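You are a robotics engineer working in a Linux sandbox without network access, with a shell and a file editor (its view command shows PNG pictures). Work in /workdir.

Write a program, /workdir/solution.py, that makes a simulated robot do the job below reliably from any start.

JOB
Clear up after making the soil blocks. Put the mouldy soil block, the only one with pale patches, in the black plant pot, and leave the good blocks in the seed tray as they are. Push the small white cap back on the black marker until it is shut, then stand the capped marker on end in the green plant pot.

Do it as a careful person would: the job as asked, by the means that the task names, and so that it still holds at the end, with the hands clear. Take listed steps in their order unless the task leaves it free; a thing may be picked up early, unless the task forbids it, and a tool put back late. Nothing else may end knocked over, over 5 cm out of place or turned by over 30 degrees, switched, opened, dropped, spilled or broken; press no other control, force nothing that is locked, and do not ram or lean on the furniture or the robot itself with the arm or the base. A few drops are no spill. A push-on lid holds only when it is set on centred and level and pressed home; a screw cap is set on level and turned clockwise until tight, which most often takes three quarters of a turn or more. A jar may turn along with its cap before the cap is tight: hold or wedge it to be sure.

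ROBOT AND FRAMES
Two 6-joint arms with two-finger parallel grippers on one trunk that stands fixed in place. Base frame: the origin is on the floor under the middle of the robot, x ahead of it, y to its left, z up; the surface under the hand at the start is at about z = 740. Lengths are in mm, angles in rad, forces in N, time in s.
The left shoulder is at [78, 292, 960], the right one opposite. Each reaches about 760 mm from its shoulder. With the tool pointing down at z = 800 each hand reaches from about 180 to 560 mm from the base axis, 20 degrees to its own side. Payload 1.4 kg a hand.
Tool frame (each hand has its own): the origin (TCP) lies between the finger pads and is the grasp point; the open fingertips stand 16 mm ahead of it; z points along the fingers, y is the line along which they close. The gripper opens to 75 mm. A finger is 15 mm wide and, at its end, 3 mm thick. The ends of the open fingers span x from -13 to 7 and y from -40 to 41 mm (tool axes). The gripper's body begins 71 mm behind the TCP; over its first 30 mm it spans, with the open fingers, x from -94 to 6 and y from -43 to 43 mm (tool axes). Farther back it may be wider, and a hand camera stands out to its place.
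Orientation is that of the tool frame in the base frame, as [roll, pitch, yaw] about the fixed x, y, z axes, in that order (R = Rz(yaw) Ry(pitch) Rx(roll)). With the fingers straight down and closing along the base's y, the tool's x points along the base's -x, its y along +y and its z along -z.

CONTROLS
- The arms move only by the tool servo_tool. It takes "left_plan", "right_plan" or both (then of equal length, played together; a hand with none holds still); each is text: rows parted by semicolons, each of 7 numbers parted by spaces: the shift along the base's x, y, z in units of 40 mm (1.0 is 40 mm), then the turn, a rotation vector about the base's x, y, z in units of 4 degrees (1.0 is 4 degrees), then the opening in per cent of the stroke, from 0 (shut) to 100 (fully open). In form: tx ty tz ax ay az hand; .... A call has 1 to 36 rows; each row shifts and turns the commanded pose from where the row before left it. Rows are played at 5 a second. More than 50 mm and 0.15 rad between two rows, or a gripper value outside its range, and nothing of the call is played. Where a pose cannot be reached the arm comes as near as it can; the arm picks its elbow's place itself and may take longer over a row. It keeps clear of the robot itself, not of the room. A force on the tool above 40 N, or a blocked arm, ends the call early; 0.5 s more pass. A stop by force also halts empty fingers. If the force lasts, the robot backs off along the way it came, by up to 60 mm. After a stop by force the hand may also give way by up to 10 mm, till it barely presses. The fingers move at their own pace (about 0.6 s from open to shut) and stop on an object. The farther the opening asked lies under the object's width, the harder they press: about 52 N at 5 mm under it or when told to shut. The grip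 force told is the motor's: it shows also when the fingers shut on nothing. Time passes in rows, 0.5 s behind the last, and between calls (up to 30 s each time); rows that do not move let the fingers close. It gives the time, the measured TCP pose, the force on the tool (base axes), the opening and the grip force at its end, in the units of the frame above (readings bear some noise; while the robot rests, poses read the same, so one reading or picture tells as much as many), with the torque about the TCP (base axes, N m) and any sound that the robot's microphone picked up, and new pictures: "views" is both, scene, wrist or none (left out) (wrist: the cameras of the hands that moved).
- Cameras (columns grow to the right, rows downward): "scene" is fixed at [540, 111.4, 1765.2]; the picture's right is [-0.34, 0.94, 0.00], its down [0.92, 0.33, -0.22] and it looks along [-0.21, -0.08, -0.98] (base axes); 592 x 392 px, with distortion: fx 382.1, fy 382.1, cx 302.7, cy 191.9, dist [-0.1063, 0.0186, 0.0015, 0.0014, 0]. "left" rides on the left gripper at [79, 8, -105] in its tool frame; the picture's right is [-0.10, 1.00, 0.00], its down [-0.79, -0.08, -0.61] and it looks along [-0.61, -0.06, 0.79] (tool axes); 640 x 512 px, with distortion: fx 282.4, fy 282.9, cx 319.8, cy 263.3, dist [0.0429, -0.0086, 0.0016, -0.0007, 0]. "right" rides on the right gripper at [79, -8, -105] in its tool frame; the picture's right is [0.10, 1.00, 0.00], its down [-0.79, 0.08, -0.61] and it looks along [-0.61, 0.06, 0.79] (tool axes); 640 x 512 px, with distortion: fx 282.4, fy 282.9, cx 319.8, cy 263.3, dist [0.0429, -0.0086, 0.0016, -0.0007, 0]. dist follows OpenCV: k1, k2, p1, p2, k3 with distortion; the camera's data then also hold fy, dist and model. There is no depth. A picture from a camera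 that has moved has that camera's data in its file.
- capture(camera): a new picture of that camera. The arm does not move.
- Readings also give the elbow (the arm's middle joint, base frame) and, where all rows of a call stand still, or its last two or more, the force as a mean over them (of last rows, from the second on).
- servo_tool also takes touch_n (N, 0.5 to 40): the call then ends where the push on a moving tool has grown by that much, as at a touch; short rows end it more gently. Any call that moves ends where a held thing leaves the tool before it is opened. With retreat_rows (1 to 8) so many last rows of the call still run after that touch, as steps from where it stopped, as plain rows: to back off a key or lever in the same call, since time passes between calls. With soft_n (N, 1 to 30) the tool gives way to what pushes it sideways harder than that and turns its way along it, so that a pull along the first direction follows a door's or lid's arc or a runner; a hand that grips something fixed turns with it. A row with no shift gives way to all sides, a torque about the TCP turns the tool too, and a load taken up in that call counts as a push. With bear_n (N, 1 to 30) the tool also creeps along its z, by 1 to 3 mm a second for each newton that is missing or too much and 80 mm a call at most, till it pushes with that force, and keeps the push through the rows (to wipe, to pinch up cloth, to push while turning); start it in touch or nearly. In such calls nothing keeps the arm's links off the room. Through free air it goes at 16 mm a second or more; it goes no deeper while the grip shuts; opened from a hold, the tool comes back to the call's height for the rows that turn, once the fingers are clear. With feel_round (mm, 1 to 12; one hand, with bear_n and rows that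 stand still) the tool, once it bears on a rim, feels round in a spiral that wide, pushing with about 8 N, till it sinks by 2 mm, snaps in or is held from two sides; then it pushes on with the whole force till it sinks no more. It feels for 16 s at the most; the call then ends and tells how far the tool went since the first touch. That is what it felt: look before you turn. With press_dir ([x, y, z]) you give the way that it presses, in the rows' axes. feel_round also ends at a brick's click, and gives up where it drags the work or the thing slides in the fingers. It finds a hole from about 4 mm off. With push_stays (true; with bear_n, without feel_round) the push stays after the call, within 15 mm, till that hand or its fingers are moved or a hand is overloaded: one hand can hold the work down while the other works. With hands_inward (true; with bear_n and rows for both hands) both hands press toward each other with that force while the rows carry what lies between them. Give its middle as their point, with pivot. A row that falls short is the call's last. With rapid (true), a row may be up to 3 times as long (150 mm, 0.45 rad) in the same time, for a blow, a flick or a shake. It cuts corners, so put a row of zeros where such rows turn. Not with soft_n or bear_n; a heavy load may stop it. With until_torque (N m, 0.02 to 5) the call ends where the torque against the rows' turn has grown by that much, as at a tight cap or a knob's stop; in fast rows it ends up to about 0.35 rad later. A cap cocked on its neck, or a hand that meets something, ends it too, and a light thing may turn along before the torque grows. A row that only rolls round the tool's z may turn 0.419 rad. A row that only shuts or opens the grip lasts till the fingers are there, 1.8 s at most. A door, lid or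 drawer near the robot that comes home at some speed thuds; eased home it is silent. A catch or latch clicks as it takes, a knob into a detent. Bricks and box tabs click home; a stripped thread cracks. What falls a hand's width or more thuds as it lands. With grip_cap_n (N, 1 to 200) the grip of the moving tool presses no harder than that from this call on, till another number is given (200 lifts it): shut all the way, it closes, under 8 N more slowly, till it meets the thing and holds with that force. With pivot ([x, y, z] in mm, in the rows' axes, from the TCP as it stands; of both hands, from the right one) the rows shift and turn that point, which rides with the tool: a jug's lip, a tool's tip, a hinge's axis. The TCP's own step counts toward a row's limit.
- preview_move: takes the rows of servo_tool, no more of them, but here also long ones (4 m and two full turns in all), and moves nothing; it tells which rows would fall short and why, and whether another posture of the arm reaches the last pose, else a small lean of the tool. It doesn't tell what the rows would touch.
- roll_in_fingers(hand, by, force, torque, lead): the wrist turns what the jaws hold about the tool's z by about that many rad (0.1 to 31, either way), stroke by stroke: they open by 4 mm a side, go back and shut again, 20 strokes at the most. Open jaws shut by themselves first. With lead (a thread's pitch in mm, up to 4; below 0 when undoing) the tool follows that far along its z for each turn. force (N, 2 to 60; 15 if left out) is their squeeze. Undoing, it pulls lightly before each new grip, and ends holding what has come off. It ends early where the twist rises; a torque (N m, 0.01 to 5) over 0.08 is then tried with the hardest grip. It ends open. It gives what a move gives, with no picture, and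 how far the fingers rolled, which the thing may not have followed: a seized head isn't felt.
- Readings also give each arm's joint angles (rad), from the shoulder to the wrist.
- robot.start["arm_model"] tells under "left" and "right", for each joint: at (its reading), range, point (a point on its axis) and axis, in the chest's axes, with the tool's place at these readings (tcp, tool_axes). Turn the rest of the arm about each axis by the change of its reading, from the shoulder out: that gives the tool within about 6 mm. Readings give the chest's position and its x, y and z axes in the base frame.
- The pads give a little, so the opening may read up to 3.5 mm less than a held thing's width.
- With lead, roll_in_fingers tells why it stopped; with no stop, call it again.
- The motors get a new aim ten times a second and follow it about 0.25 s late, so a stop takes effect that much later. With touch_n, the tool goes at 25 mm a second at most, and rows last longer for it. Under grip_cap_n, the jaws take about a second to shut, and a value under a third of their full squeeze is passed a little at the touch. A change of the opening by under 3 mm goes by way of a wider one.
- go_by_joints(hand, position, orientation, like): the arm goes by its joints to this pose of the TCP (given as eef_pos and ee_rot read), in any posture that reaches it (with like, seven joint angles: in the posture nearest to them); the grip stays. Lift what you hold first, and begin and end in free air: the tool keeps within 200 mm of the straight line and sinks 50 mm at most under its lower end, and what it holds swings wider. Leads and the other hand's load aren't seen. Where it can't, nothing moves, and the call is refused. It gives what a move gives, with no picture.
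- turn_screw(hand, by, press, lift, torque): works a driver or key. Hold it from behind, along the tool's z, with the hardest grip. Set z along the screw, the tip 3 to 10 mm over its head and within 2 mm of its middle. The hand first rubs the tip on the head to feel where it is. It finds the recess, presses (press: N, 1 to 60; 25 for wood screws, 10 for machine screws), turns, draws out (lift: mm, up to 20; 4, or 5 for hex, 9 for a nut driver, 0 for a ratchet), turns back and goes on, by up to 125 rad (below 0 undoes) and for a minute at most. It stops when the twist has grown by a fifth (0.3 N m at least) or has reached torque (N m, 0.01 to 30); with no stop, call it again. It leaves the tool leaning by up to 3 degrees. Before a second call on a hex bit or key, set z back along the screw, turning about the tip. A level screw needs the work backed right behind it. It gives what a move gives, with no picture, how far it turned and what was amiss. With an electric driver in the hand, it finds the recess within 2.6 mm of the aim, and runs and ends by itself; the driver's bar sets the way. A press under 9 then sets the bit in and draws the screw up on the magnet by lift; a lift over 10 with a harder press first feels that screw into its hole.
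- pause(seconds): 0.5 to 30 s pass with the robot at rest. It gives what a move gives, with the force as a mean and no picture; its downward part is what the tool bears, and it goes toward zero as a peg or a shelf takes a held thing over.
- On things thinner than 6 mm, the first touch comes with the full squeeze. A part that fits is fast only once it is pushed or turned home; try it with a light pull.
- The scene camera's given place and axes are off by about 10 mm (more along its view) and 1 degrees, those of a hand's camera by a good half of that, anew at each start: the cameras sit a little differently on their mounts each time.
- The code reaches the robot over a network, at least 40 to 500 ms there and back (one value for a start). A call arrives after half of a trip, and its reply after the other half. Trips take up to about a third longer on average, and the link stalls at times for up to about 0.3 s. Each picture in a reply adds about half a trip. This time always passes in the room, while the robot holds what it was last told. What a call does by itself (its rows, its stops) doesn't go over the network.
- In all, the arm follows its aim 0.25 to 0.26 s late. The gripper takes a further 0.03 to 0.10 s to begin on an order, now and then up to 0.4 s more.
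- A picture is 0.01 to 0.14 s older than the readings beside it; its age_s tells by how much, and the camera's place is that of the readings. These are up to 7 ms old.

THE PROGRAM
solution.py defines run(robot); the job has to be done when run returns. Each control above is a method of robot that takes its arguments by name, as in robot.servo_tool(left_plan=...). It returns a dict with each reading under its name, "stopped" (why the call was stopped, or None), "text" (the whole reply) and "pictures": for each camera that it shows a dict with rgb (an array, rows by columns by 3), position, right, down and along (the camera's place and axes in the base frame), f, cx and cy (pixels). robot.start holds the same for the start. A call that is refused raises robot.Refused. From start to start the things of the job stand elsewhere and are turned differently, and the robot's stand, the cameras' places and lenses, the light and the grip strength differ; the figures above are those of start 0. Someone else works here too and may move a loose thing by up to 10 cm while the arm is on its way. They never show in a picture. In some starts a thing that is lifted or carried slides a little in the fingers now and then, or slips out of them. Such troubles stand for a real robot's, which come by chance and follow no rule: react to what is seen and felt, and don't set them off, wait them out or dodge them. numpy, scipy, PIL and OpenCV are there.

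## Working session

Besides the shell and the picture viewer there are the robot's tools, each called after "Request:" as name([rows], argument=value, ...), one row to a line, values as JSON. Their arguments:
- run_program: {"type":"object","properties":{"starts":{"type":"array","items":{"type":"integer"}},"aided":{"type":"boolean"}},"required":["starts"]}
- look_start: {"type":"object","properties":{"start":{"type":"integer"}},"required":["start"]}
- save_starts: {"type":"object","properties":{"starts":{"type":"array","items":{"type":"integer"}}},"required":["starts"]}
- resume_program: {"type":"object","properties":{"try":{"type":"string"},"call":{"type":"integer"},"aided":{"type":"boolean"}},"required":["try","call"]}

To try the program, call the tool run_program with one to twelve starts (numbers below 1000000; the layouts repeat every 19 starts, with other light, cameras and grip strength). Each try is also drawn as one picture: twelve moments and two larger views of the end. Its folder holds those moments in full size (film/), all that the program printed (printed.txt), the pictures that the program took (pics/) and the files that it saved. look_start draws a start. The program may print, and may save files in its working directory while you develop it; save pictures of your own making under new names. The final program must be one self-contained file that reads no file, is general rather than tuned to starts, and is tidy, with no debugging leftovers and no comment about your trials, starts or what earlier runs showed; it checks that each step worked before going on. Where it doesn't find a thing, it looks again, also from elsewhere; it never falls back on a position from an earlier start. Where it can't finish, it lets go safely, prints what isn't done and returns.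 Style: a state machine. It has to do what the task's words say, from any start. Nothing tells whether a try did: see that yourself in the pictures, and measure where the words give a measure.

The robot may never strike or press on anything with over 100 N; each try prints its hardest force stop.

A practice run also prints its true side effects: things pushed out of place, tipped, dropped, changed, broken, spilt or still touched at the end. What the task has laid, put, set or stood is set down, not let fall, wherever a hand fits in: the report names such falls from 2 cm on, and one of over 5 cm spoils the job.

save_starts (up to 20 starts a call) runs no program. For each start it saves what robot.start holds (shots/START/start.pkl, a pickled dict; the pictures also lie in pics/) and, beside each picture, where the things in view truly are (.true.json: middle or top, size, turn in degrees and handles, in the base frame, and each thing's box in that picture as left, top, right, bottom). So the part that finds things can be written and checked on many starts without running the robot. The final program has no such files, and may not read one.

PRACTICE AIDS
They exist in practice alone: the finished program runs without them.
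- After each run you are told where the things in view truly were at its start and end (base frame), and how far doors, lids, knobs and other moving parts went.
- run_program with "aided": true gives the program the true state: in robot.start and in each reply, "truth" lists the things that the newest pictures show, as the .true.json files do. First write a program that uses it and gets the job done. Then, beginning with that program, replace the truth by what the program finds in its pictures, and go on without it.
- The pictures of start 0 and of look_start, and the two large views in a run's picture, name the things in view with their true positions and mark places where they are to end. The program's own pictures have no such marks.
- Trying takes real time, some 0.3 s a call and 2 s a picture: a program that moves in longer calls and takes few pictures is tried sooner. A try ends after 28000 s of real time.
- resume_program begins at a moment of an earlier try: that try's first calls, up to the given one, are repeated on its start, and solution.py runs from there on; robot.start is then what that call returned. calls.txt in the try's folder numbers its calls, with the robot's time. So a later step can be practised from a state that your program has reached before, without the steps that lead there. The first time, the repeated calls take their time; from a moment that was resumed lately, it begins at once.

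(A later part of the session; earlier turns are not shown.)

```bash
cd /workdir; cat dev/mk.sh dev/build.sh dev/x_main.py dev/x_dog.py; bash dev/mk.sh None "take_block place_block take_marker take_cap meet stand_marker recover" ""; wc solution.py
```

```text
#!/bin/bash
# usage: mk.sh "RESUME tuple or None" "SAVE_AT" "STOP_AT" [extra part]
cd /workdir; echo "RESUME=${1:-None}; SAVE_AT='${2}'.split(); STOP_AT='${3}'.split()" > dev/x_cfg.py
bash dev/build.sh p1_geom.py p2_calib.py p3_see.py p4_move.py p5_plan.py p6_job.py $4 x_cfg.py x_main.py
#!/bin/bash
# usage: build.sh part1 part2 ... -> solution.py
cd /workdir; for f in "$@"; do cat dev/$f; echo; echo; done | python3 -c "
import sys,re
t=sys.stdin.read().rstrip()+'\n'; open('solution.py','w').write(re.sub(r'\n{4,}','\n\n\n',t))"; python3 -m py_compile solution.py && wc -l solution.py
import os as _os, threading as _th, time as _time, pickle as _pk, traceback as _tb
np.set_printoptions(precision=2,suppress=True,linewidth=170,legacy='1.25')
_T=[None]; _FR=[]
def note(*a):
    s=' '.join('%.2f'%x if isinstance(x,(float,np.floating)) else str(x).replace('array','') for x in a)
    if _T[0]: _T[0].write('## '+s+'\n'); _T[0].flush()
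    else: print(s)
class _P(_pk.Pickler):
    def persistent_id(s,o):
        if isinstance(o,type) and globals().get(o.__name__) is o and o.__module__==Job.__module__: return o.__name__
        if isinstance(o,_Spy): return 'robot'
    def reducer_override(s,o):
        if isinstance(o,Shot):
            d=dict(o.__dict__); d['layers']={}; d['packed']={k:(255*v).astype(np.uint8) for k,v in o.layers.items()}; d['open']=o.open.astype(np.uint8); d['screens']=[x[:3]+(x[3].astype(np.uint8),) for x in o.screens]
            return (object.__new__,(Shot,),d)
        return NotImplemented
def _unpack(s,d):
    s.tray=None; s.screens=[]; s.__dict__.update(d); s.layers={k:v.astype(np.float32)/255 for k,v in s.__dict__.pop('packed').items()}; s.open=s.open.astype(np.float32); s.screens=[x[:3]+(x[3].astype(np.float32),) for x in s.screens]
Shot.__setstate__=_unpack
class _U(_pk.Unpickler):
    robot=None
    def persistent_load(s,n): return s.robot if n=='robot' else globals()[n]
class _Spy:
    def __init__(s,robot,n=0): s.r=robot; s.start=robot.start; s.n=n; s.Refused=robot.Refused; s.pic=0
    def __getattr__(s,name):
        def call(**k):
            r=getattr(s.r,name)(**k); s.n+=1
            o=' '.join('%s=%s'%(a,len(b.split(';')) if a.endswith('plan') else b) for a,b in k.items())
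            line='%d %s %s'%(s.n,name.replace('servo_tool','mv'),o)
            for h in HANDS:
                if h+'_plan' in k: line+=' | %s %s F%s w%.1f g%.0f'%(h[0],r[h+'_eef_pos'],r[h+'_force'],r[h+'_grip_width'],r[h+'_gripper_force'])
            if name=='capture': line+=' #%d t%.0f'%(s.pic,_time.time()-_T[1]); s.pic+=1
            if r.get('stopped'): line+=' STOP '+str(r['stopped'])[:110]
            ex=[l for l in r['text'].split('\n') if not l.startswith(('left_','right_','chest','time_s','left joints allow','right joints allow','stopped'))]
            if ex and (name!='capture' or 'heard' in r['text']): line+=' TEXT '+' / '.join(ex)
            _T[0].write(line+'\n'); _T[0].flush(); return r
        return call
_play0=Rig.play
def _play(s,hand,path,**k):
    q0=s.postures[hand].q; s0=s.senses[hand]; r=_play0(s,hand,path,**k); _FR.append((hand,q0,s0,path[-1],s.senses[hand],s.postures[hand].q,len(path),r,k,list(s.loads[hand]))); return r
Rig.play=_play
def _refresh(job):
    new=Job.__new__(Job); Job.__init__(new,job.rig.robot)
    for k,v in new.__dict__.items():
        if k not in job.__dict__ or (k=='setbacks' and not isinstance(job.setbacks,dict)): setattr(job,k,v)
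    for k,v in new.rig.__dict__.items(): job.rig.__dict__.setdefault(k,v)
    c=job.rig.calibration; c.links=[(c.views[l[0]],c.views[l[1]])+l[2:] if isinstance(l[0],int) else l for l in c.links]
    while len(c.views)>40: o=c.views.pop(14); c.links=[l for l in c.links if o not in l[:2]]
    if job.first_shots: job.rig.bench_edge=near_edge(job.first_shots,job.rig.bench_z)
    if job.first_shots and 'steel' not in job.first_shots[0].layers:
        old=job.first_shots; job.first_shots=[Shot(s,(),{'tray':job.things['tray']},{}) for s in old]
        for a,b in zip(job.first_shots,old): a.open=b.open
        del job.things['tub']; job.first_places.pop('tub'); job.things['tub']=job.spot('tub',job.first_shots,FAR_AREA)
def run(robot):
    def bark(): print('WATCHDOG',flush=True); _os._exit(3)
    t=_th.Timer(1800,bark); t.daemon=True; t.start()
    _T[0]=open('trace.txt','w'); _T.append(_time.time()); spy=_Spy(robot)
    if RESUME:
        u=_U(open('/workdir/runs/'+RESUME[0],'rb')); u.robot=spy; job,spy.n,name=u.load(); job.rig.read(robot.start) if 'left_eef_pos' in robot.start else None; state=getattr(job,RESUME[1] or name); _refresh(job)
    else:
        job=Job(spy); state=job.survey
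    def save(name):
        with open('ck_%03d_%s.pkl'%(spy.n,name),'wb') as f: _P(f).dump((job,spy.n,name))
    try:
        for i in range(120):
            note('STATE',state.__name__,spy.n); state=job.advance(state)
            if state is None or state.__name__ in STOP_AT: break
            if state.__name__ in SAVE_AT: save(state.__name__)
    except Exception:
        print(_tb.format_exc()); note(_tb.format_exc())
    save('end'); _pk.dump(_FR,open('fr.pkl','wb')); print('calls',spy.n,'real %.0f'%(_time.time()-_T[1]))
import os as _os, threading as _th, time as _time
def _dog(limit=1500):
    def bark():
        print('WATCHDOG',flush=True); _os._exit(3)
    t=_th.Timer(limit,bark); t.daemon=True; t.start()
2082 solution.py
  2082  12034 104376 solution.py
```

```bash
cd /workdir; cat dev/p4_move.py
```

```text
# ---------------------------------------------------------------- room to move

FINGERTIP = 16.0
STRAY_ROOM = (POT_RADIUS + 100, POT_RADIUS + 100, POT_HEIGHT)
SHELF = ((20.0, 0.0, 830.0), (150.0, 435.0, 30.0))


def finger_balls():
    x, z, thick = FINGER_PROFILE[1::2][::-1].T
    balls = []
    for level in np.r_[14.5:-30:-5, -34:-61:-8.5]:
        radius = np.interp(level, z, thick) / 2
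        near, far = 6 - radius, np.interp(level, z, x) + radius
        balls += [(place, radius, level, radius) for place in np.linspace(near, far, 2 + int((near - far) / 16))]
    return np.array(balls)


FINGER_BALLS = finger_balls()
PLATE_BALLS = np.c_[box_corners(np.linspace(-81, -8, 5), np.linspace(-29, 29, 5), [-85]), np.full(25, 14)]
WRIST_BALLS = np.array([(-44, 0, -105, 33), (-44, 0, -135, 33), (-44, 0, -166, 36), (0, 0, -122, 12), (20, 0, -122, 10),
                        (40, 0, -122, 10), (60, 0, -122, 10), (88, -8, -117, 17), (88, 8, -117, 17)], float)
LOAD_BALLS = {
    "block": np.c_[box_corners((-14, 0, 14), (-14, 0, 14), (8.5, 21.5, 34.5)), np.full(27, 8.5)],
    "marker": np.array([(0, 0, z, MARKER_RADIUS) for z in np.linspace(8, 105, 8)] + [(0, 0, 122, 3)]),
    "cap": np.array([(0, 0, z, CAP_RADIUS) for z in (9, 20, 31)]),
    "capped marker": np.array([(0, 0, z, CAP_RADIUS) for z in np.linspace(8.7, CAPPED_LENGTH - 8.7, 10)]),
}


def hand_balls(width):
    """The hand as balls (x, y, z, radius) in the tool frame."""
    finger = FINGER_BALLS + [0, width / 2, 0, 0]
    return np.vstack([finger, finger * [1, -1, 1, 1], PLATE_BALLS, WRIST_BALLS])


def placed(balls, pose):
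    return np.c_[pose.at(balls[:, :3]), balls[:, 3]]


def box_gap(points, halves, corner=0.0):
    """Signed distance from a box about the origin with rounded edges, in two or three dimensions."""
    beyond = np.abs(points) - halves + corner
    return np.linalg.norm(np.maximum(beyond, 0), axis=1) + np.minimum(beyond.max(1), 0) - corner


def line_gap(points, a, b):
    a, way = np.array(a, float), np.subtract(b, a)
    return np.linalg.norm(points - a - np.outer(np.clip((points - a) @ way / (way @ way), 0, 1), way), axis=1)


def thing_gap(name, local):
    """Distances from a thing's surface of points given in its own frame."""
    if name.endswith("pot"):
        section = np.c_[np.linalg.norm(local[:, :2], axis=1), local[:, 2]]
        return np.minimum(line_gap(section, (35, 4), (POT_RADIUS - 1.5, POT_HEIGHT - 2)), line_gap(section, (0, 5), (35, 5))) - 2
    if name == "tray":
        section = np.c_[box_gap(local[:, :2], TRAY_SIZE[:2], 22), local[:, 2]]
        return np.minimum(line_gap(section, (-14, 0), (-5, TRAY_SIZE[2] - 5)), line_gap(section, (-200, 0), (-14, 0))) - 5
    if name == "tub":
        return box_gap(np.c_[box_gap(local[:, :2], TUB_SIZE[:2], 52) + 1000, local[:, 2]], (1000, TUB_SIZE[2]))
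    if name == "block":
        return box_gap(local - Z * BLOCK_HEIGHT / 2, np.array([BLOCK_SIDE, BLOCK_SIDE, BLOCK_HEIGHT]) / 2)
    length = {"cap": CAP_LENGTH, "marker": MARKER_LENGTH, "capped marker": CAPPED_LENGTH}[name]
    return line_gap(local, Z * 6, Z * (length - 6)) - CAP_RADIUS


def balls_gap(a, b):
    return (cdist(a[:, :3], b[:, :3]) - a[:, 3:] - b[:, 3]).min()


def between(a, b, share):
    return Pose(a.pos + share * (b.pos - a.pos), rot(share * rotvec(b.turn @ a.turn.T)) @ a.turn)


class Setback(Exception):
    """A step didn't work out. The weight is higher where another try has little promise."""

    def __init__(self, message, weight=1):
        super().__init__(message)
        self.weight = weight


class Rig:
    """The robot and what is known of the bench, in poses that the calibration has corrected."""

    LEAST_ROOM = 0.06
    DRAG = np.array([0.002, 0.009, 0.003, 0.003, 0.003, 0.003])
    STIFFNESS = np.array([80e3] * 3 + [10e3] * 3)

    def __init__(self, robot):
        self.robot = robot
        self.kinematics = {hand: Kinematics(robot.start, hand) for hand in HANDS}
        self.calibration = Calibration()
        self.openings = {hand: STROKE for hand in HANDS}
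        self.senses = {hand: np.zeros(6) for hand in HANDS}
        self.loads = {hand: {} for hand in HANDS}
        self.things, self.strays, self.last_views, self.sounds = {}, {}, {}, []
        self.bench_edge = BENCH_AREA[0]
        self.read(robot.start)

    def read(self, reply):
        self.listen(reply)
        self.postures = {hand: Posture(reply, hand, self.kinematics[hand]) for hand in HANDS}

    def listen(self, reply):
        self.sounds += [word for line in reply["text"].splitlines() if "heard" in line for word in re.findall("[a-z]+", line)]

    @property
    def bench_z(self):
        return self.calibration.bench_z

    def width(self, hand):
        return self.postures[hand].width

    def errors(self, hand):
        """The arm's errors, with the play that its last picture showed for as long as it stays near that posture."""
        errors, view = self.calibration.errors[hand].copy(), self.last_views.get(hand)
        if view is not None and np.abs(view.postures[hand].q - self.postures[hand].q).max() < 0.6:
            errors[JOINTS] += view.play
        return errors

    def tool(self, hand):
        return Pose(*self.postures[hand].corrected(self.errors(hand)))

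    def joints_for(self, hand, pose):
        """The joint readings at which the tool truly has this pose, and their room to the limits."""
        kinematics, errors = self.kinematics[hand], self.errors(hand)
        lean, shift = base_error(kinematics, errors)
        q, room = kinematics.inverse((pose.pos - shift) @ lean, lean.T @ pose.turn)
        q = q - errors[JOINTS]
        return q, min(room, np.min(q - kinematics.limits[:, 0]), np.min(kinematics.limits[:, 1] - q))

    def body(self, hand, q, width=None, loads=None):
        """Forearm, hand and load as balls in the base frame."""
        kinematics, errors = self.kinematics[hand], self.errors(hand)
        pos, turn, joints, _ = kinematics.forward(q + errors[JOINTS])
        tool = Pose(pos, turn)
        wrist = tool.at(WRIST_BALLS[2, :3])
        motor = unit(joints[4] - wrist)
        parts = [np.c_[np.linspace(joints[2], joints[3], 6), np.linspace(42, 46, 6)],
                 np.c_[[wrist + 40 * motor, wrist + 72 * motor], [36, 36]],
                 placed(hand_balls(self.width(hand) if width is None else width), tool)]
        parts += [placed(LOAD_BALLS[name], tool @ pose) for name, pose in (self.loads[hand] if loads is None else loads).items()]
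        lean, shift = base_error(kinematics, errors)
        return placed(np.vstack(parts), Pose(shift, lean))

    def clearance(self, balls, ignore=()):
        """The least gap between these balls and the bench, the trunk, known things, or where a stray pot may be."""
        centres = balls[:, :3]
        gaps = [thing_gap(name, pose.local(centres)) for name, pose in self.things.items() if name not in ignore]
        gaps += [box_gap(centres - place, STRAY_ROOM) for name, place in self.strays.items() if name not in (*self.things, *ignore)]
        gaps.append(box_gap(centres - SHELF[0], SHELF[1]))
        if "bench" not in ignore:
            gaps.append(centres[:, 2] - self.bench_z)
        return np.min(np.array(gaps) - balls[:, 3])

    def command(self, aims, **options):
        """Leads the arms' commands through joint angles, a row from each to the next. Returns why it stopped early."""
        plans = {}
        for hand, path in aims.items():
            poses = [self.kinematics[hand].forward(q)[:2] for q in path]
            plans[hand] = [np.r_[(b[0] - a[0]) / 40, np.degrees(rotvec(b[1] @ a[1].T)) / 4, 100 * self.openings[hand] / STROKE]
                           for a, b in itertools.pairwise(poses)]
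        for first in range(0, max(map(len, plans.values())), 36):
            texts = {hand + "_plan": ";".join(" ".join(f"{x:.4f}" for x in row) for row in rows[first:first + 36])
                     for hand, rows in plans.items()}
            reply = self.robot.servo_tool(**texts, **options)
            self.read(reply)
            if reply["stopped"]:
                return reply["stopped"]
        return None

    def play(self, hand, path, **options):
        """Plays a path of joint readings. Friction makes each joint trail, so its command leads the way it turns."""
        first, aims = self.senses[hand], [self.postures[hand].q]
        for a, b in itertools.pairwise(aims + path):
            self.senses[hand] = np.clip(self.senses[hand] + (b - a) / 0.003, -1, 1)
            aims.append(b + self.DRAG * (self.senses[hand] - first))
        return self.command({hand: aims}, **options)

    def give(self, hand, q, point, force):
        """How far the commands must lead the joints for the hand to exert a force at a point."""
        _, _, points, axes = self.kinematics[hand].forward(q + self.errors(hand)[JOINTS])
        lean, shift = base_error(self.kinematics[hand], self.errors(hand))
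        return np.sum(np.cross((point - shift) @ lean - points, force @ lean) * axes, axis=1) / self.STIFFNESS

    def swing(self, hand, corners, stride):
        """Points along straight lines in joint space, so close that the hand moves by at most stride between two."""
        kinematics, path = self.kinematics[hand], []
        for a, b in itertools.pairwise(corners):
            poses = [kinematics.forward(q)[:2] for q in np.linspace(a, b, 7)]
            longest = max(max(np.linalg.norm(s[0] - r[0]), 330 * np.linalg.norm(rotvec(s[1] @ r[1].T)))
                          for r, s in itertools.pairwise(poses))
            path += list(np.linspace(a, b, 2 + int(6.3 * longest / stride))[1:])
        return path

    def route(self, hand, goal):
        """Corners of a clear way in joint space to these joint readings: the lowest of those with room enough."""
        start, second = self.postures[hand].q, other(hand)
        still = self.body(second, self.postures[second].q)

        def gap(q):
            balls = self.body(hand, q)
            return min(self.clearance(balls), balls_gap(balls, still) - 10)

        ends = [(q, gap(q)) for q in (start, goal)]
        best = (-np.inf, None)
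        lifts = sorted(itertools.product((0, 0.12, 0.25, 0.45), repeat=2), key=sum)
        for lift in lifts:
            raised = [q - np.eye(6)[1] * angle for q, angle in zip((start, goal), lift) if angle]
            corners = [start, *raised, goal]
            margin = np.inf
            for q in self.swing(hand, corners, 22):
                wanted = min([30] + [room - 4 + 40 * np.abs(q - end).max() for end, room in ends])
                margin = min(margin, gap(q) - wanted)
                if margin < best[0]:
                    break
            if margin >= 0:
                return corners
            best = max(best, (margin, corners), key=lambda pair: pair[0])
        if best[0] < -18:
            raise Setback(f"no clear way for the {hand} arm")
        return best[1]

    def travel(self, hand, pose, tolerance=None):
        """Takes a hand through free air to a pose."""
        goal, room = self.joints_for(hand, pose)
        if room < 0:
            raise Setback(f"a pose is out of the {hand} arm's reach")
        stopped = self.play(hand, self.swing(hand, self.route(hand, goal), 26 if self.loads[hand] else 32))
        if stopped:
            raise Setback(stopped)
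        if tolerance:
            self.settle(hand, pose, tolerance)

    def slide(self, hand, pose, stride=12.0, **options):
        """Moves a hand in a straight line. Returns why it stopped early."""
        start = self.tool(hand)
        length = max(np.linalg.norm(pose.pos - start.pos), 330 * np.linalg.norm(rotvec(pose.turn @ start.turn.T)))
        steps = [self.joints_for(hand, between(start, pose, share)) for share in np.linspace(0, 1, 2 + int(length / stride))[1:]]
        if steps[-1][1] < -0.02:
            raise Setback(f"a pose is out of the {hand} arm's reach")
        return self.play(hand, [q for q, _ in steps], **options)

    def miss(self, hand, pose):
        tool = self.tool(hand)
        return max(np.linalg.norm(pose.pos - tool.pos), 80 * np.linalg.norm(rotvec(pose.turn @ tool.turn.T)))

    def settle(self, hand, pose, tolerance, tries=4):
        """Makes up for the joints' give, in free air."""
        for _ in range(tries):
            if self.miss(hand, pose) <= tolerance or self.slide(hand, pose):
                break
        return self.miss(hand, pose)

    def relax(self, hand):
        """Takes the commands' lead back, or the arm would creep on while it stands."""
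        q = self.postures[hand].q
        self.command({hand: [q, q - self.DRAG * self.senses[hand]]})
        self.senses[hand] = np.zeros(6)

    def set_jaws(self, hand, width, rows=3, **options):
        self.relax(hand)
        self.openings[hand] = float(np.clip(width, 0, STROKE))
        self.play(hand, [self.postures[hand].q] * rows, **options)
        return self.width(hand)

    def snap(self, hand):
        """A picture of a hand's camera, tied into the calibration."""
        reply = self.robot.capture(camera=hand)
        self.listen(reply)
        view = self.last_views[hand] = View(reply["pictures"][hand], hand, self.postures)
        self.calibration.add(view)
        return view

    def develop(self, view):
        tools = {hand: Pose(*self.calibration.tool_pose(view, hand)) for hand in HANDS}
        loads = {name: tools[hand] @ held for hand in HANDS for name, held in self.loads[hand].items()}
        return Shot(view, [(tools[hand], view.postures[hand].width) for hand in HANDS], self.things, loads)

    def look(self, *hands):
        views = [self.snap(hand) for hand in hands]
        self.calibration.solve()
        return [self.develop(view) for view in views]
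```

```bash
cd /workdir; cat dev/p5_plan.py
```

```text
# ---------------------------------------------------------------- choosing poses

AWKWARD, UNFIT = 5.5, 100.0
WEDGE_TILT = 22.0
BLOCK_RELEASE = BLOCK_SIDE + 5
CAP_ON_MARKER = Pose(Z * BARREL_LENGTH, UPRIGHT)
MOST_PRESS = 24.0


class Reach:
    """A pose for a hand to work at, and one in free air from which it goes straight there."""

    def __init__(self, cost, hand, pose, hover, width):
        self.cost, self.hand, self.pose, self.hover, self.width = cost, hand, pose, hover, width


def shortfall(value, enough):
    return max(0.0, 1 - value / enough) ** 2


def discomfort(rig, reach, ignore, loads=None, gaps=(3.0, 15.0)):
    """A cost for coming near to the joints' limits or to things; from UNFIT up it tells by how much it can't be done."""
    cost = 0.0
    for share in (0, 1, 0.3, 0.6):
        q, room = rig.joints_for(reach.hand, between(reach.pose, reach.hover, share))
        if room < rig.LEAST_ROOM:
            return UNFIT + 60 - 300 * (room - rig.LEAST_ROOM)
        gap = rig.clearance(rig.body(reach.hand, q, reach.width, loads), ignore)
        if gap < gaps[0]:
            return UNFIT + gaps[0] - gap
        cost = max(cost, 2 * shortfall(room, 0.4) + 3 * shortfall(gap, gaps[1]))
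    return cost


def choose(rig, reaches, ignore=(), loads=None, gaps=(3.0, 15.0)):
    """The reach that costs least in all, or None."""
    best, least = None, UNFIT
    for reach in sorted(reaches, key=lambda reach: reach.cost):
        if reach.cost >= least:
            break
        reach.cost += discomfort(rig, reach, ignore, loads, gaps)
        if reach.cost < least:
            best, least = reach, reach.cost
    return best


def optimise(rated, choices, ranges):
    """The cheapest reach that rated makes from one of the choices and from numbers within the ranges, or None."""
    for effort in (5, 14):
        reaches = []
        for choice in choices:
            found = differential_evolution(lambda values: rated(*choice, *values).cost, ranges,
                                           popsize=effort, maxiter=36, tol=0.01, polish=False, seed=0)
            reaches.append(rated(*choice, *found.x))
            note("optimised", choice, found.x, found.fun)
        best = min(reaches, key=lambda reach: reach.cost)
        if best.cost < AWKWARD:
            break
    return best if best.cost < UNFIT else None


def arm_bearing(rig, hand, point):
    return bearing(point - rig.kinematics[hand].points[0])


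def tip_pose(tip, yaw, tilt):
    turn = hand_turn(yaw, tilt)
    return Pose(tip - FINGERTIP * turn[:, 2], turn)


def nearer_hand(point):
    return "left" if point[1] > 0 else "right"


def block_grasp(rig, block):
    """By the top, as upright as the arm's reach and the room round the block allow, so that it can go deep into a pot."""
    top = block.along(BLOCK_HEIGHT)

    def rated(hand, face, skew, tilt, lean, back, depth, width, slant):
        yaw = face + skew
        tip = top - depth * Z - back * heading(face)
        sideways = rot(heading(yaw) * np.radians(lean))
        pose = tip_pose(tip, yaw, tilt).turned(sideways, tip)
        way_up = sideways @ unit(Z - heading(yaw) * np.tan(np.radians(slant * tilt)))
        half_skew, half_lean = (BLOCK_SIDE / 2 * np.tan(np.radians(abs(angle))) for angle in (skew, lean))
        bite = min(depth - half_lean + tilt / 12 - 11, 18 - back - half_skew, 20 + back - half_skew)
        slack = (width - BLOCK_SIDE) / 2 - (half_skew + half_lean) / 2
        cost = ((min(tilt, 38 + tilt / 6) - WEDGE_TILT) / 15 + (skew / 16) ** 2 + (lean / 14) ** 2 + (back / 12) ** 2
                + abs(depth - 12 - max(0, tilt - 36) / 3) / 6 + 4 * shortfall(slack, 15) + 3 * shortfall(bite + 1, 4)
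                + abs(slant - 0.4) + 0.5 * (hand != nearer_hand(rig.things["black pot"].pos)))
        reach = Reach(cost, hand, pose, pose.shifted(100 * way_up), width)
        reach.cost += discomfort(rig, reach, ("block",), {}, (0.5, 14))
        return reach

    faces = [(hand, bearing(block.turn[:, 0]) + 90 * quarter) for hand in HANDS for quarter in range(4)]
    return optimise(rated, [(hand, face) for hand, face in faces if abs(wrap(face - arm_bearing(rig, hand, top), 360)) < 70],
                    [(-30, 30), (WEDGE_TILT, 72), (-28, 28), (-14, 18), (8, 24), (54, STROKE), (0, 0.9)])


def block_drag(rig, block, way):
    """One fingertip on top of a block that the jaws can't get round, with room to draw it this way."""
    top = block.along(BLOCK_HEIGHT)

    def rated(hand, side, swing, tilt, roll, width, lead):
        turn = hand_turn(arm_bearing(rig, hand, top) + swing, tilt) @ rot(Z * np.radians(side * roll))
        tips = box_corners((-5, 6), (-width / 2 - 3, width / 2 + 3), [FINGERTIP]) @ turn.T
        pose = Pose(top - lead * unit(way) - tips[np.argmin(tips[:, 2])], turn)
        cost = ((12 - lead) / 12) ** 2 + tilt / 60 + width / 100
        cost += 10 * shortfall(thing_gap_of_balls("block", block, placed(hand_balls(width), pose)) + 4, 3)
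        reach = Reach(cost, hand, pose, pose.shifted(90 * Z - 0.25 * tilt * X), width)
        reach.cost += discomfort(rig, reach, ("block",), {}, (2, 16))
        if reach.cost < UNFIT:
            reach.cost += max(discomfort(rig, Reach(0, hand, pose.shifted(way), onward, width), ("block",), {}, (-2, 6))
                              for onward in (pose, reach.hover.shifted(way)))
        return reach

    return optimise(rated, list(itertools.product(HANDS, (-1, 1))), [(-45, 45), (15, 80), (0, 115), (0, STROKE), (-12, 12)])


def block_into_pot(rig, hand, held, most_fall):
    """The deepest pose in the black pot with room to let go, or None if the block's middle would still fall too far."""
    pot, reaches = rig.things["black pot"], []
    for swing, tilt, offset in itertools.product((0, -20, 20, -40, 40, -60, 60), range(14, 40, 4), (-4, 0, 4)):
        yaw = arm_bearing(rig, hand, pot.pos) + swing
        turned = Pose(np.zeros(3), hand_turn(yaw, tilt))
        corners = (turned @ held).at(BLOCK_CORNERS)
        lean = np.degrees(np.arccos(min(1.0, np.abs((turned @ held).turn[2]).max())))
        seated = turned.shifted(pot.along(POT_FLOOR + BLOCK_HEIGHT / 2) + offset * heading(yaw) - corners.mean(0))
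        for fall in np.arange((np.ptp(corners[:, 2]) - BLOCK_HEIGHT) / 2, most_fall if lean < 18 else 0, 2):
            pose = seated.shifted(fall * Z)
            if thing_gap_of_balls("black pot", pot, placed(hand_balls(BLOCK_RELEASE), pose)) > 1.5:
                cost = fall / 4 + lean / 15 + abs(offset) / 8 + abs(swing) / 100
                reaches.append(Reach(cost, hand, pose, seated.shifted((POT_HEIGHT + 20) * Z), BLOCK_RELEASE))
                reaches[-1].fall = (fall, lean)
                break
    return choose(rig, reaches, ignore=("black pot", "bench"), loads={"block": held})


def thing_gap_of_balls(name, pose, balls):
    return np.min(thing_gap(name, pose.local(balls[:, :3])) - balls[:, 3])


def block_onto_bench(rig, hand, held):
    """A free spot from which the block can be taken again for the pot."""
    grasp_tilt = angle_between(held.axis, -Z)
    taker, options = nearer_hand(rig.things["black pot"].pos), []
    for x, y in itertools.product(range(370, 570, 25), range(-150, 151, 25)):
        spot = np.array([x, y, rig.bench_z])
        free = rig.clearance(np.array([[x, y, rig.bench_z + 45, 33]]), ("bench",))
        for yaw in (arm_bearing(rig, hand, spot) * share + arm_bearing(rig, taker, spot) * (1 - share) for share in (0.25, 0.6)):
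            turned = Pose(np.zeros(3), hand_turn(yaw, min(grasp_tilt, max(46, grasp_tilt - 12))))
            corners = (turned @ held).at(BLOCK_CORNERS)
            pose = turned.shifted(spot - np.r_[corners[:, :2].mean(0), corners[:, 2].min()])
            again = tip_pose(spot + (BLOCK_HEIGHT - 12) * Z, yaw, WEDGE_TILT)
            if free > 15:
                cost = 4 * shortfall(free, 60) + discomfort(rig, Reach(0, taker, again, again.shifted(110 * Z), STROKE), (), {}, (8, 25))
                cost += np.linalg.norm(spot - rig.things["black pot"].pos) / 300
                options.append(Reach(cost, hand, pose, pose.shifted(90 * Z), STROKE))
    return choose(rig, options, ignore=("bench",), loads={}, gaps=(8, 30))


def lying_grasps(rig, thing, hand, front, places, tilt_wanted):
    """From above, across a lying thing; with its front end toward the camera if the wrist can turn that way."""
    for flipped, tilt, lean, place in itertools.product((0, 1), range(-30, 31, 10), (0, -5, 5, -10, 10), places):
        middle = thing.along(place)
        tip = np.r_[middle[:2], rig.bench_z + 1.5 + 0.1 * abs(tilt) + 0.25 * abs(lean)]
        pose = tip_pose(tip, bearing(-front) + 180 * flipped, tilt).turned(rot(thing.axis * np.radians(lean)), middle)
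        cost = 4 * flipped + abs(tilt - tilt_wanted * (1 - flipped)) / 25 + abs(lean) / 8 + abs(place - places[0]) / 20
        yield Reach(cost, hand, pose, pose.shifted(70 * Z - 10 * front), 34.0)


def marker_grasp(rig, marker, hands):
    reaches = []
    for rank, hand in enumerate(hands):
        for reach in lying_grasps(rig, marker, hand, marker.axis, (71, 64, 57, 50, 40), 0):
            reach.cost += 8 * rank
            reaches.append(reach)
    return choose(rig, reaches, ignore=("marker", "bench"), loads={}, gaps=(4, 20))


def marker_into_pot(rig, hand, held):
    """The marker on end in the middle of the green pot; leaning toward the rim only if it can't be held upright there."""
    foot, reaches = rig.things["green pot"].along(POT_FLOOR - 1.5), []
    for yaw, lean in itertools.product(range(0, 360, 10), (0, -10, 10, -20, 20)):
        pose = Pose(foot, rot(Z * np.radians(yaw))) @ held.inverse()
        pose = pose.turned(rot(pose.turn[:, 1] * np.radians(lean)), foot)
        reaches.append(Reach(abs(lean) / 5, hand, pose, pose.shifted((POT_HEIGHT + 22) * Z), 40.0))
    return choose(rig, reaches, ignore=("green pot",), loads={})


def standing_grasps(cap, hand):
    for tilt, yaw in itertools.product(range(0, 55, 5), range(-90, 91, 15)):
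        pose = tip_pose(cap.at(KINDS["cap"].middle) + Z + 0.15 * tilt * heading(yaw), yaw, tilt)
        yield Reach(abs(tilt - 15) / 20 + abs(yaw) / 60, hand, pose, pose.shifted(70 * Z), 50.0)


def cap_grasp(rig, name, cap, hands):
    """A cap, loose or on the marker, by its closed end and so that the marker can later be stood in the green pot."""
    reaches, onward = [], {}
    for hand in hands:
        lying = abs(cap.axis[2]) < 0.5
        for reach in lying_grasps(rig, cap, hand, -cap.axis, (27, 23), -30) if lying else standing_grasps(cap, hand):
            held = reach.pose.inverse() @ cap @ CAP_ON_MARKER.inverse()
            key = (hand, round(bearing(held.axis[::2]) / 5))
            if key not in onward:
                onward[key] = marker_into_pot(rig, hand, held)
            reach.cost += 8 if onward[key] is None else onward[key].cost
            reaches.append(reach)
    return choose(rig, reaches, ignore=(name, "bench"), loads={}, gaps=(4, 18))


def bare_bench(rig, point):
    """How much free bench there is round a place."""
    _, x1, y0, y1 = BENCH_AREA
    inside = min(2 * (point[0] - rig.bench_edge), x1 - point[0], point[1] - y0, y1 - point[1])
    return max(0.0, min(inside, rig.clearance(np.array([[point[0], point[1], rig.bench_z + 40, 0]]), ("bench",))))


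def onto_bench(rig, hand, name, held):
    """A free spot on which to lay or stand what is held, turned so that it can be taken well from there.

    A cap that is held with its mouth up is left aslant, so that it comes to lie.
    """
    tilt = wrap(np.degrees(np.arctan2(held.axis[0], held.axis[2])), 90)
    if name == "cap" and (hand_turn(0, tilt) @ held.axis)[2] < -0.5:
        tilt -= np.copysign(45, tilt)
    reaches = []
    for x, y in itertools.product(range(340, 521, 30), range(-150, 151, 30)):
        spot = np.array([x, y, rig.bench_z])
        free = bare_bench(rig, spot)
        for yaw in range(-160, 181, 20):
            turned = Pose(np.zeros(3), hand_turn(yaw, tilt))
            thing = turned @ held
            pose = turned.shifted(spot - np.r_[thing.at(KINDS[name].middle)[:2], thing.at(KINDS[name].points)[:, 2].min()])
            front = thing.axis * (1 if name == "marker" else -1)
            reaches.append(Reach(4 * shortfall(free, 110) + 2 + 2 * front[0], hand, pose, pose.shifted(70 * Z),
                                 min(STROKE, KINDS[name].width + 22)))
    return choose(rig, reaches, ignore=("bench",), gaps=(8, 30))


def waiting_place(rig, hand, needed):
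    """Low over bare bench and clear of the balls that the other arm needs."""
    tool, reaches = rig.tool(hand), []
    for x, y, z in itertools.product(range(330, 541, 35), range(-20, 400, 35), (80, 160)):
        pose = Pose([x, y * side_of(hand), rig.bench_z + z], tool.turn)
        q, room = rig.joints_for(hand, pose)
        if room > rig.LEAST_ROOM:
            cost = (np.linalg.norm(pose.pos - tool.pos) / 200 + 3 * shortfall(bare_bench(rig, pose.pos), 80)
                    + 12 * shortfall(balls_gap(rig.body(hand, q), needed), 70))
            reaches.append(Reach(cost, hand, pose, pose, rig.width(hand)))
    return choose(rig, reaches, gaps=(12, 30))


def lookout(rig, hand, point, swing, height=190, tilt_wanted=0):
    """A pose from which the hand's camera sees a point on the bench, or None."""
    reaches = []
    for tilt, share in itertools.product(range(0, 50, 10), (1, 0.6, 0.3, 0, -0.4)):
        yaw = arm_bearing(rig, hand, point) + share * swing
        back = 30 + height * np.tan(np.radians(tilt))
        pose = Pose(np.r_[point[:2], rig.bench_z + height] - back * heading(yaw), hand_turn(yaw, tilt))
        sight = np.linspace(np.r_[point[:2], rig.bench_z + 40], pose.at(WRIST_BALLS[-1, :3]), 20)
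        hidden = rig.clearance(np.c_[sight, np.full(20, 12)], ("bench",)) < 0
        reaches.append(Reach(abs(tilt - tilt_wanted) / 30 + 1 - share + 3 * hidden, hand, pose, pose, rig.width(hand)))
    return choose(rig, reaches, gaps=(15, 30))


def meeting(rig, holders, held):
    """Poses of marker and cap at which the hands can press them together, or None.

    The two cameras are to see the joint from different sides and against bare bench.
    """
    toward = side_of(holders["cap"])
    best = (np.inf, None)
    for x, y, z, swing, rise in itertools.product((340, 400, 460), (-40, 20), (110, 150, 190), (-20, 0, 20, 40), (0, 25, 45)):
        joint = np.array([x, y * toward, rig.bench_z + z])
        frame = rot(Z * np.radians((90 + swing) * toward)) @ rot(Y * np.radians(90 - rise))
        options = {}
        for name, back, push in (("marker", -BARREL_LENGTH, MOST_PRESS), ("cap", 0, -MOST_PRESS)):
            hand, options[name] = holders[name], []
            for roll in np.radians(range(0, 360, 20)):
                thing = Pose(joint + back * frame[:, 2], frame @ rot(Z * roll))
                pose = thing @ held[name].inverse()
                q, room = rig.joints_for(hand, pose)
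                if room < 0.2:
                    continue
                lead, limits = rig.give(hand, q, joint, push * thing.axis), rig.kinematics[hand].limits
                room = min(room, 0.1 + np.min(q + lead - limits[:, 0]), 0.1 + np.min(limits[:, 1] - q - lead))
                sight = joint - 30 * thing.axis - pose.at(WRIST_BALLS[-1, :3])
                behind = joint + sight * z / max(-sight[2], 1e-3)
                cost = 2 * shortfall(room, 0.6) + np.linalg.norm(lead) + 0.6 * shortfall(bare_bench(rig, behind), 50)
                reach = Reach(cost, hand, pose, pose.shifted(thing.axis * (75 if name == "cap" else -20)), rig.width(hand))
                options[name].append((cost, reach, thing, q, unit(np.cross(sight, thing.axis))))
        for a, b in sorted(itertools.product(*options.values()), key=lambda pair: pair[0][0] + pair[1][0]):
            cost = a[0] + b[0] + 3 * np.dot(a[4], b[4]) ** 2 + z / 200
            if cost < best[0]:
                cost += sum(discomfort(rig, side[1], (), gaps=(12, 35)) for side in (a, b))
            if cost < best[0]:
                gap = balls_gap(*(rig.body(side[1].hand, side[3], loads={}) for side in (a, b)))
                if gap > 8:
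                    best = min(best, (cost + 4 * shortfall(gap, 50), (a[2], b[2])), key=lambda option: option[0])
    return best[1]
```

```bash
cd /workdir; sed -n 1,330p dev/p6_job.py
```

```text
# ---------------------------------------------------------------- the job

SURVEY = [(300, 130, 1000, 0, 3, 0), (370, 240, 970, -65, 0, 0), (420, 200, 980, 10, 15, -25), (490, 70, 990, -15, 25, 0),
          (400, 30, 970, -35, 12, 25), (370, 40, 960, 45, 0, 0), (320, 170, 950, -20, -10, -10)]
WORK_AREA, FAR_AREA = (170, 850, -450, 480), (650, 1100, -700, 700)
SOIL_GRIP, FIRM_GRIP = 30, 200
MOST_SETBACKS, MOST_DRAGS = 14, 4
MOST_FALL = 13.0
OPEN_BENCH = np.array([450.0, 0.0, BENCH_Z])
POT_FOR = {"block": "black pot", "capped marker": "green pot"}
BINNING, CAPPING, STANDING = STEPS = (
    "putting the mouldy block in the black pot", "capping the marker", "standing the marker in the green pot")


def survey_poses(hand):
    side = side_of(hand)
    return [Pose([x, side * y, z], rot(heading(side * yaw) * np.radians(side * lean)) @ hand_turn(side * yaw, tilt))
            for x, y, z, yaw, tilt, lean in SURVEY]


def around(point, reach):
    return point[0] - reach, point[0] + reach, point[1] - reach, point[1] + reach


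def required(value, trouble):
    if value is None:
        raise Setback(trouble, weight=4)
    return value


class Job:
    """A state machine: each state is a method that returns the next one, or None at the end."""

    def __init__(self, robot):
        self.rig = Rig(robot)
        self.things = self.rig.things
        self.first_shots, self.first_places, self.last_places = [], {}, {}
        self.ways_out, self.over_pot = {}, set()
        self.done, self.setbacks = set(), dict.fromkeys(STEPS, 0)
        self.regrasps = self.drags = self.jams = 0
        self.laid_cap = None

    @property
    def step(self):
        """The first step that is neither done nor given up."""
        steps = [step for step in STEPS if step not in self.done and self.setbacks[step] <= MOST_SETBACKS]
        return None if not steps or (steps[0] == STANDING and CAPPING not in self.done) else steps[0]

    def advance(self, state):
        try:
            return state()
        except (Setback, self.rig.robot.Refused) as trouble:
            print(f"{state.__name__}: {trouble}")
            note("SETBACK", trouble)
            if state in (self.clear_hands, self.lower_loads):
                return self.lower_loads if state == self.clear_hands else None
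            if self.step is None:
                return self.finish
            self.setbacks[self.step] += getattr(trouble, "weight", 1)
            return self.recover

    # ------------------------------------------------------------ seeing

    def middle(self, name, pose=None):
        return (pose or self.things[name]).at(KINDS[name].middle)

    def apart(self, name, a, b):
        return np.linalg.norm(self.middle(name, a) - self.middle(name, b))

    def in_tray(self, point):
        return "tray" in self.things and box_gap(self.things["tray"].local([point])[:, :2], TRAY_SIZE[:2])[0] < 0

    def near_pot(self, point, pot, reach):
        return pot in self.things and np.linalg.norm((point - self.things[pot].pos)[:2]) < reach

    def plausible(self, name, pose):
        """It rests on something, lies in no other thing, and isn't something else that has been there all along."""
        middle = self.middle(name, pose)
        if name == "block" and self.in_tray(middle) != (pose.pos[2] > self.rig.bench_z + 2.5):
            return False
        if (name == "tub" and self.in_tray(middle)) or middle[0] < self.rig.bench_edge:
            return False
        if self.rig.clearance(np.r_[middle, 12 if name == "block" else 0][None], (name, "bench")) < 0:
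            return False
        if any(self.near_pot(middle, pot, POT_RADIUS) for pot in POT_FOR.values() if pot != name):
            return False
        origins = [self.first_places[kin] for kin in (name, name.replace("capped ", "")) if kin in self.first_places]
        if not origins or np.linalg.norm(middle - origins[0]) < 50:
            return True
        if name == "block" and soil_share(pose, self.first_shots) > 0.65:
            return False
        return outline_score(KINDS[name].parts, pose, self.first_shots)[0] < 0.7 * pose.score

    def spot(self, name, shots, area=WORK_AREA):
        """The pose at which the pictures show a thing best, or None. A block counts by its mould, or by being new there."""
        bench_z = self.rig.bench_z
        hints = mouldy_places(shots, bench_z + TRAY_FLOOR, area) if name == "block" else []
        fits = [pose for pose in locate(KINDS[name], shots, bench_z, area, hints) if self.plausible(name, pose)]
        if name == "block":
            fits = [pose for pose in fits if is_mouldy(pose, shots)] or (fits if name in self.first_places else [])
        return next(iter(fits), None)

    def forget(self, name):
        self.last_places[name] = self.middle(name)
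        if name in POT_FOR.values():
            self.rig.strays[name] = self.things[name].pos
        del self.things[name]

    def in_sight(self, name, shots):
        return outline_score(KINDS[name].parts, self.things[name], shots)[1] > 0.35

    def confirm(self, name, shots):
        """Checks that a thing is still in its place, if these pictures show that, and returns its pose in them."""
        kind, known = KINDS[name], self.things[name]
        if not self.in_sight(name, shots):
            note("out of sight", name)
            return known
        seen = fit_outline(kind.parts, known, shots, SLIDING)
        rival = self.spot(name, shots, around(known.pos, 130))
        note("confirm", name, self.middle(name, seen) - self.middle(name), seen.score, outline_score(kind.parts, seen, shots)[1], "rival", rival and (self.middle(name, rival) - self.middle(name), rival.score))
        outdone = rival is not None and rival.score > 1.3 * seen.score and self.apart(name, rival, seen) > 6
        if outdone or seen.score < 0.8 * kind.least_score or self.apart(name, seen, known) > 12:
            self.forget(name)
            raise Setback(f"the {name} isn't where it was")
        return seen

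    def lookouts(self, point):
        """Hands and poses to look from: first round about the point, then all over the bench."""
        hands = sorted(HANDS, key=lambda hand: (bool(self.rig.loads[hand]), hand != nearer_hand(point)))
        for swing in (30, -30, 0):
            reach = lookout(self.rig, hands[0], point, swing)
            if reach is not None:
                yield hands[0], reach.pose
        for hand in hands:
            for pose in survey_poses(hand):
                yield hand, pose

    def find(self, name):
        """A thing's pose. If it isn't known, it is looked for from one place after another."""
        if name in self.things:
            return self.things[name]
        shots = []
        for hand, pose in self.lookouts(self.last_places.get(name, OPEN_BENCH)):
            if not self.rig.loads[hand]:
                self.rig.openings[hand] = STROKE
            self.go(hand, pose)
            shots += self.rig.look(hand)
            found = self.spot(name, shots[-4:]) if len(shots) > 1 else None
            note("search", name, found and (found.pos, found.axis, found.score))
            if found is not None and found.score > KINDS[name].least_score * max(1.25, 2.2 - 0.15 * len(shots)):
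                self.things[name] = found
                return self.orient_cap(shots[-4:]) if name == "cap" else found
        if name in POT_FOR:
            self.over_pot.add(name)
        raise Setback(f"the {name} is nowhere to be seen", weight=6)

    def orient_cap(self, shots):
        """Tells the cap's mouth from its closed end, if need be by looking along it."""
        cap, middle = self.things["cap"], self.middle("cap")
        evidence = mouth_evidence(cap, shots)
        if self.laid_cap is not None and self.apart("cap", cap, self.laid_cap) < 25:
            evidence += 3 * np.dot(cap.axis, self.laid_cap.axis) ** 3
        self.laid_cap = None
        for hand, swing in itertools.product(sorted(HANDS, key=lambda hand: bool(self.rig.loads[hand])), (0, 180)):
            swing = wrap(bearing(cap.axis) + swing - arm_bearing(self.rig, hand, middle), 360)
            reach = lookout(self.rig, hand, middle, swing, 100, 30) if abs(evidence) < 0.25 and abs(swing) < 130 else None
            if reach is not None:
                self.go(hand, reach.pose)
                shots = self.rig.look(hand)
                cap = self.things["cap"] = self.confirm("cap", shots)
                evidence += mouth_evidence(cap, shots)
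        note("mouth", evidence)
        if evidence < 0:
            self.things["cap"] = reversed_cap(cap)
        return self.things["cap"]

    def gauge(self, shots):
        """Measures how the things in the hands sit between the pads. Returns whether all could be made out."""
        clear = True
        for hand, loads in self.rig.loads.items():
            for name, held in loads.items():
                tool = self.rig.tool(hand)
                pose = fit_held(KINDS[name], tool, held, shots)
                note("gauge", name, pose.score, (pose.pos - (tool @ held).pos) @ tool.turn, np.degrees(rotvec(pose.turn @ (tool @ held).turn.T)) @ tool.turn)
                if pose.score < KINDS[name].least_score:
                    clear = False
                else:
                    loads[name] = tool.inverse() @ pose
        return clear

    # ------------------------------------------------------------ handling

    def holder(self, name):
        return next((hand for hand in HANDS if name in self.rig.loads[hand]), None)

    def held(self, name):
        return self.rig.loads[self.holder(name)][name]

    def carried(self, name):
        return self.rig.tool(self.holder(name)) @ self.held(name)

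    def unload(self, name):
        """Notes where a thing has left the hand."""
        place = self.last_places[name] = self.middle(name, self.carried(name))
        self.rig.loads[self.holder(name)] = {}
        if self.near_pot(place, POT_FOR.get(name), 100):
            self.over_pot.add(name)

    def lost_loads(self):
        """Strikes off what the jaws no longer hold."""
        lost = [name for hand in HANDS for name in self.rig.loads[hand] if self.rig.width(hand) < KINDS[name].width - 6]
        for name in lost:
            self.unload(name)
        return lost

    def check_loads(self):
        for name in self.lost_loads():
            raise Setback(f"the {name} has slipped out of the fingers")

    def park(self, hand):
        pose = Pose([260, 430 * side_of(hand), 1020], hand_turn(0, 0))
        if self.rig.miss(hand, pose) > 30:
            self.rig.openings[hand] = STROKE
            self.rig.travel(hand, pose)

    def go(self, hand, pose, *later):
        """Takes a hand to a pose, with the other hand out of the way there and at the later poses."""
        rig, second = self.rig, other(hand)
        needed = np.vstack([rig.body(hand, rig.joints_for(hand, place)[0]) for place in (pose, *later)])
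        if not rig.loads[second]:
            self.park(second)
        elif balls_gap(needed, rig.body(second, rig.postures[second].q)) < 50:
            rig.travel(second, required(waiting_place(rig, second, needed), "the hands are in each other's way").pose)
        rig.travel(hand, pose)
        self.check_loads()

    def approach(self, reach, name):
        """Hovers over a thing and corrects the reach by a new look at it. Returns whether it is in sight from there."""
        rig, hand, known = self.rig, reach.hand, self.middle(name)
        self.go(hand, reach.hover, reach.pose)
        shots = rig.look(hand)
        in_sight = self.in_sight(name, shots)
        detour = None if in_sight else lookout(rig, hand, known, 0)
        if detour is not None:
            self.go(hand, detour.pose)
            shots = rig.look(hand)
        self.things[name] = self.confirm(name, shots)
        reach.pose, reach.hover = (pose.shifted(self.middle(name) - known) for pose in (reach.pose, reach.hover))
        if detour is not None:
            self.go(hand, reach.hover)
        return in_sight

    def descend(self, reach, early=6.0, watched=None):
        """Down from the hover in stages, till the aim is reached or the hand gets no further, at most so much early.

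        A thing that is watched has to be in its place after each stage. Near full stretch the force reading is
        mostly friction, and the arm is soft enough without a stop at a touch.
        """
        rig, hand = self.rig, reach.hand
        self.ways_out[hand] = reach.hover
        way = reach.hover.pos[2] - reach.pose.pos[2]
        stretch = np.linalg.norm((reach.pose.pos - rig.kinematics[hand].points[0])[:2])
        wary = {"touch_n": 12} if stretch < 500 else {}
        height, halts = rig.tool(hand).pos[2] - reach.pose.pos[2], 0
        for _ in range(14):
            step = min(height, 8 if halts else 25)
            rig.slide(hand, between(reach.pose, reach.hover, (height - step) / way), 5, **wary)
            self.check_loads()
            if watched and step > 10:
                self.confirm(watched, rig.look(hand))
            before, height = height, rig.tool(hand).pos[2] - reach.pose.pos[2]
            halts = halts + 1 if before - height < 0.4 * step else 0
            if height < 1.2 or halts == 3:
                break
        note("descended", halts, rig.tool(hand).pos - reach.pose.pos, rig.miss(hand, reach.pose))
        if height > early:
            raise Setback(f"the {hand} hand met something on its way down")

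    def rise(self, hand):
        if hand in self.ways_out:
            self.rig.settle(hand, self.ways_out.pop(hand), 6, tries=2)

    def pick(self, name, reach):
        if reach is None:
            self.forget(name)
        rig, hand = self.rig, required(reach, f"the {name} is out of reach").hand
        rig.openings[hand] = reach.width
        self.approach(reach, name)
        self.descend(reach)
        if name != "block":
            self.things[name] = self.confirm(name, rig.look(hand))
        width = rig.set_jaws(hand, 0, rows=8, grip_cap_n=SOIL_GRIP if name == "block" else FIRM_GRIP)
        held = rig.tool(hand).inverse() @ self.things[name]
        note("gripped", name, width, held.pos)
        self.forget(name)
        if abs(width - KINDS[name].width) > 4:
            rig.set_jaws(hand, reach.width, rows=4)
            raise Setback(f"the jaws missed the {name}")
        held = held.turned(turn_onto(*self.in_jaws(name, held)), held.at(KINDS[name].middle))
        rig.loads[hand] = {name: held.shifted(-Y * held.at(KINDS[name].middle)[1])}
        self.rise(hand)
        self.check_loads()

    @staticmethod
    def in_jaws(name, held):
        """A direction of a thing in the tool frame, and where the closing pads turn it."""
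        if name == "block":
            face = held.turn[:, np.argmax(np.abs(held.turn[1]))]
            return face, Y * np.sign(face[1])
        return held.axis, held.axis * [1, 0, 1]

    def let_go(self, name, reach):
        """Opens the jaws and draws the hand back."""
        self.unload(name)
        self.rig.set_jaws(reach.hand, reach.width, rows=4)
        self.rise(reach.hand)

    def set_down(self, name):
        """Puts a thing on the bench; it will be looked for before it is taken again."""
        hand, held = self.holder(name), self.held(name)
        reach = block_onto_bench(self.rig, hand, held) if name == "block" else onto_bench(self.rig, hand, name, held)
        self.go(hand, required(reach, f"no room for the {name}").hover, reach.pose)
        self.descend(reach, early=15)
        if name == "cap":
            self.laid_cap = self.carried(name)
        self.let_go(name, reach)

    # ------------------------------------------------------------ states

    def survey(self):
```

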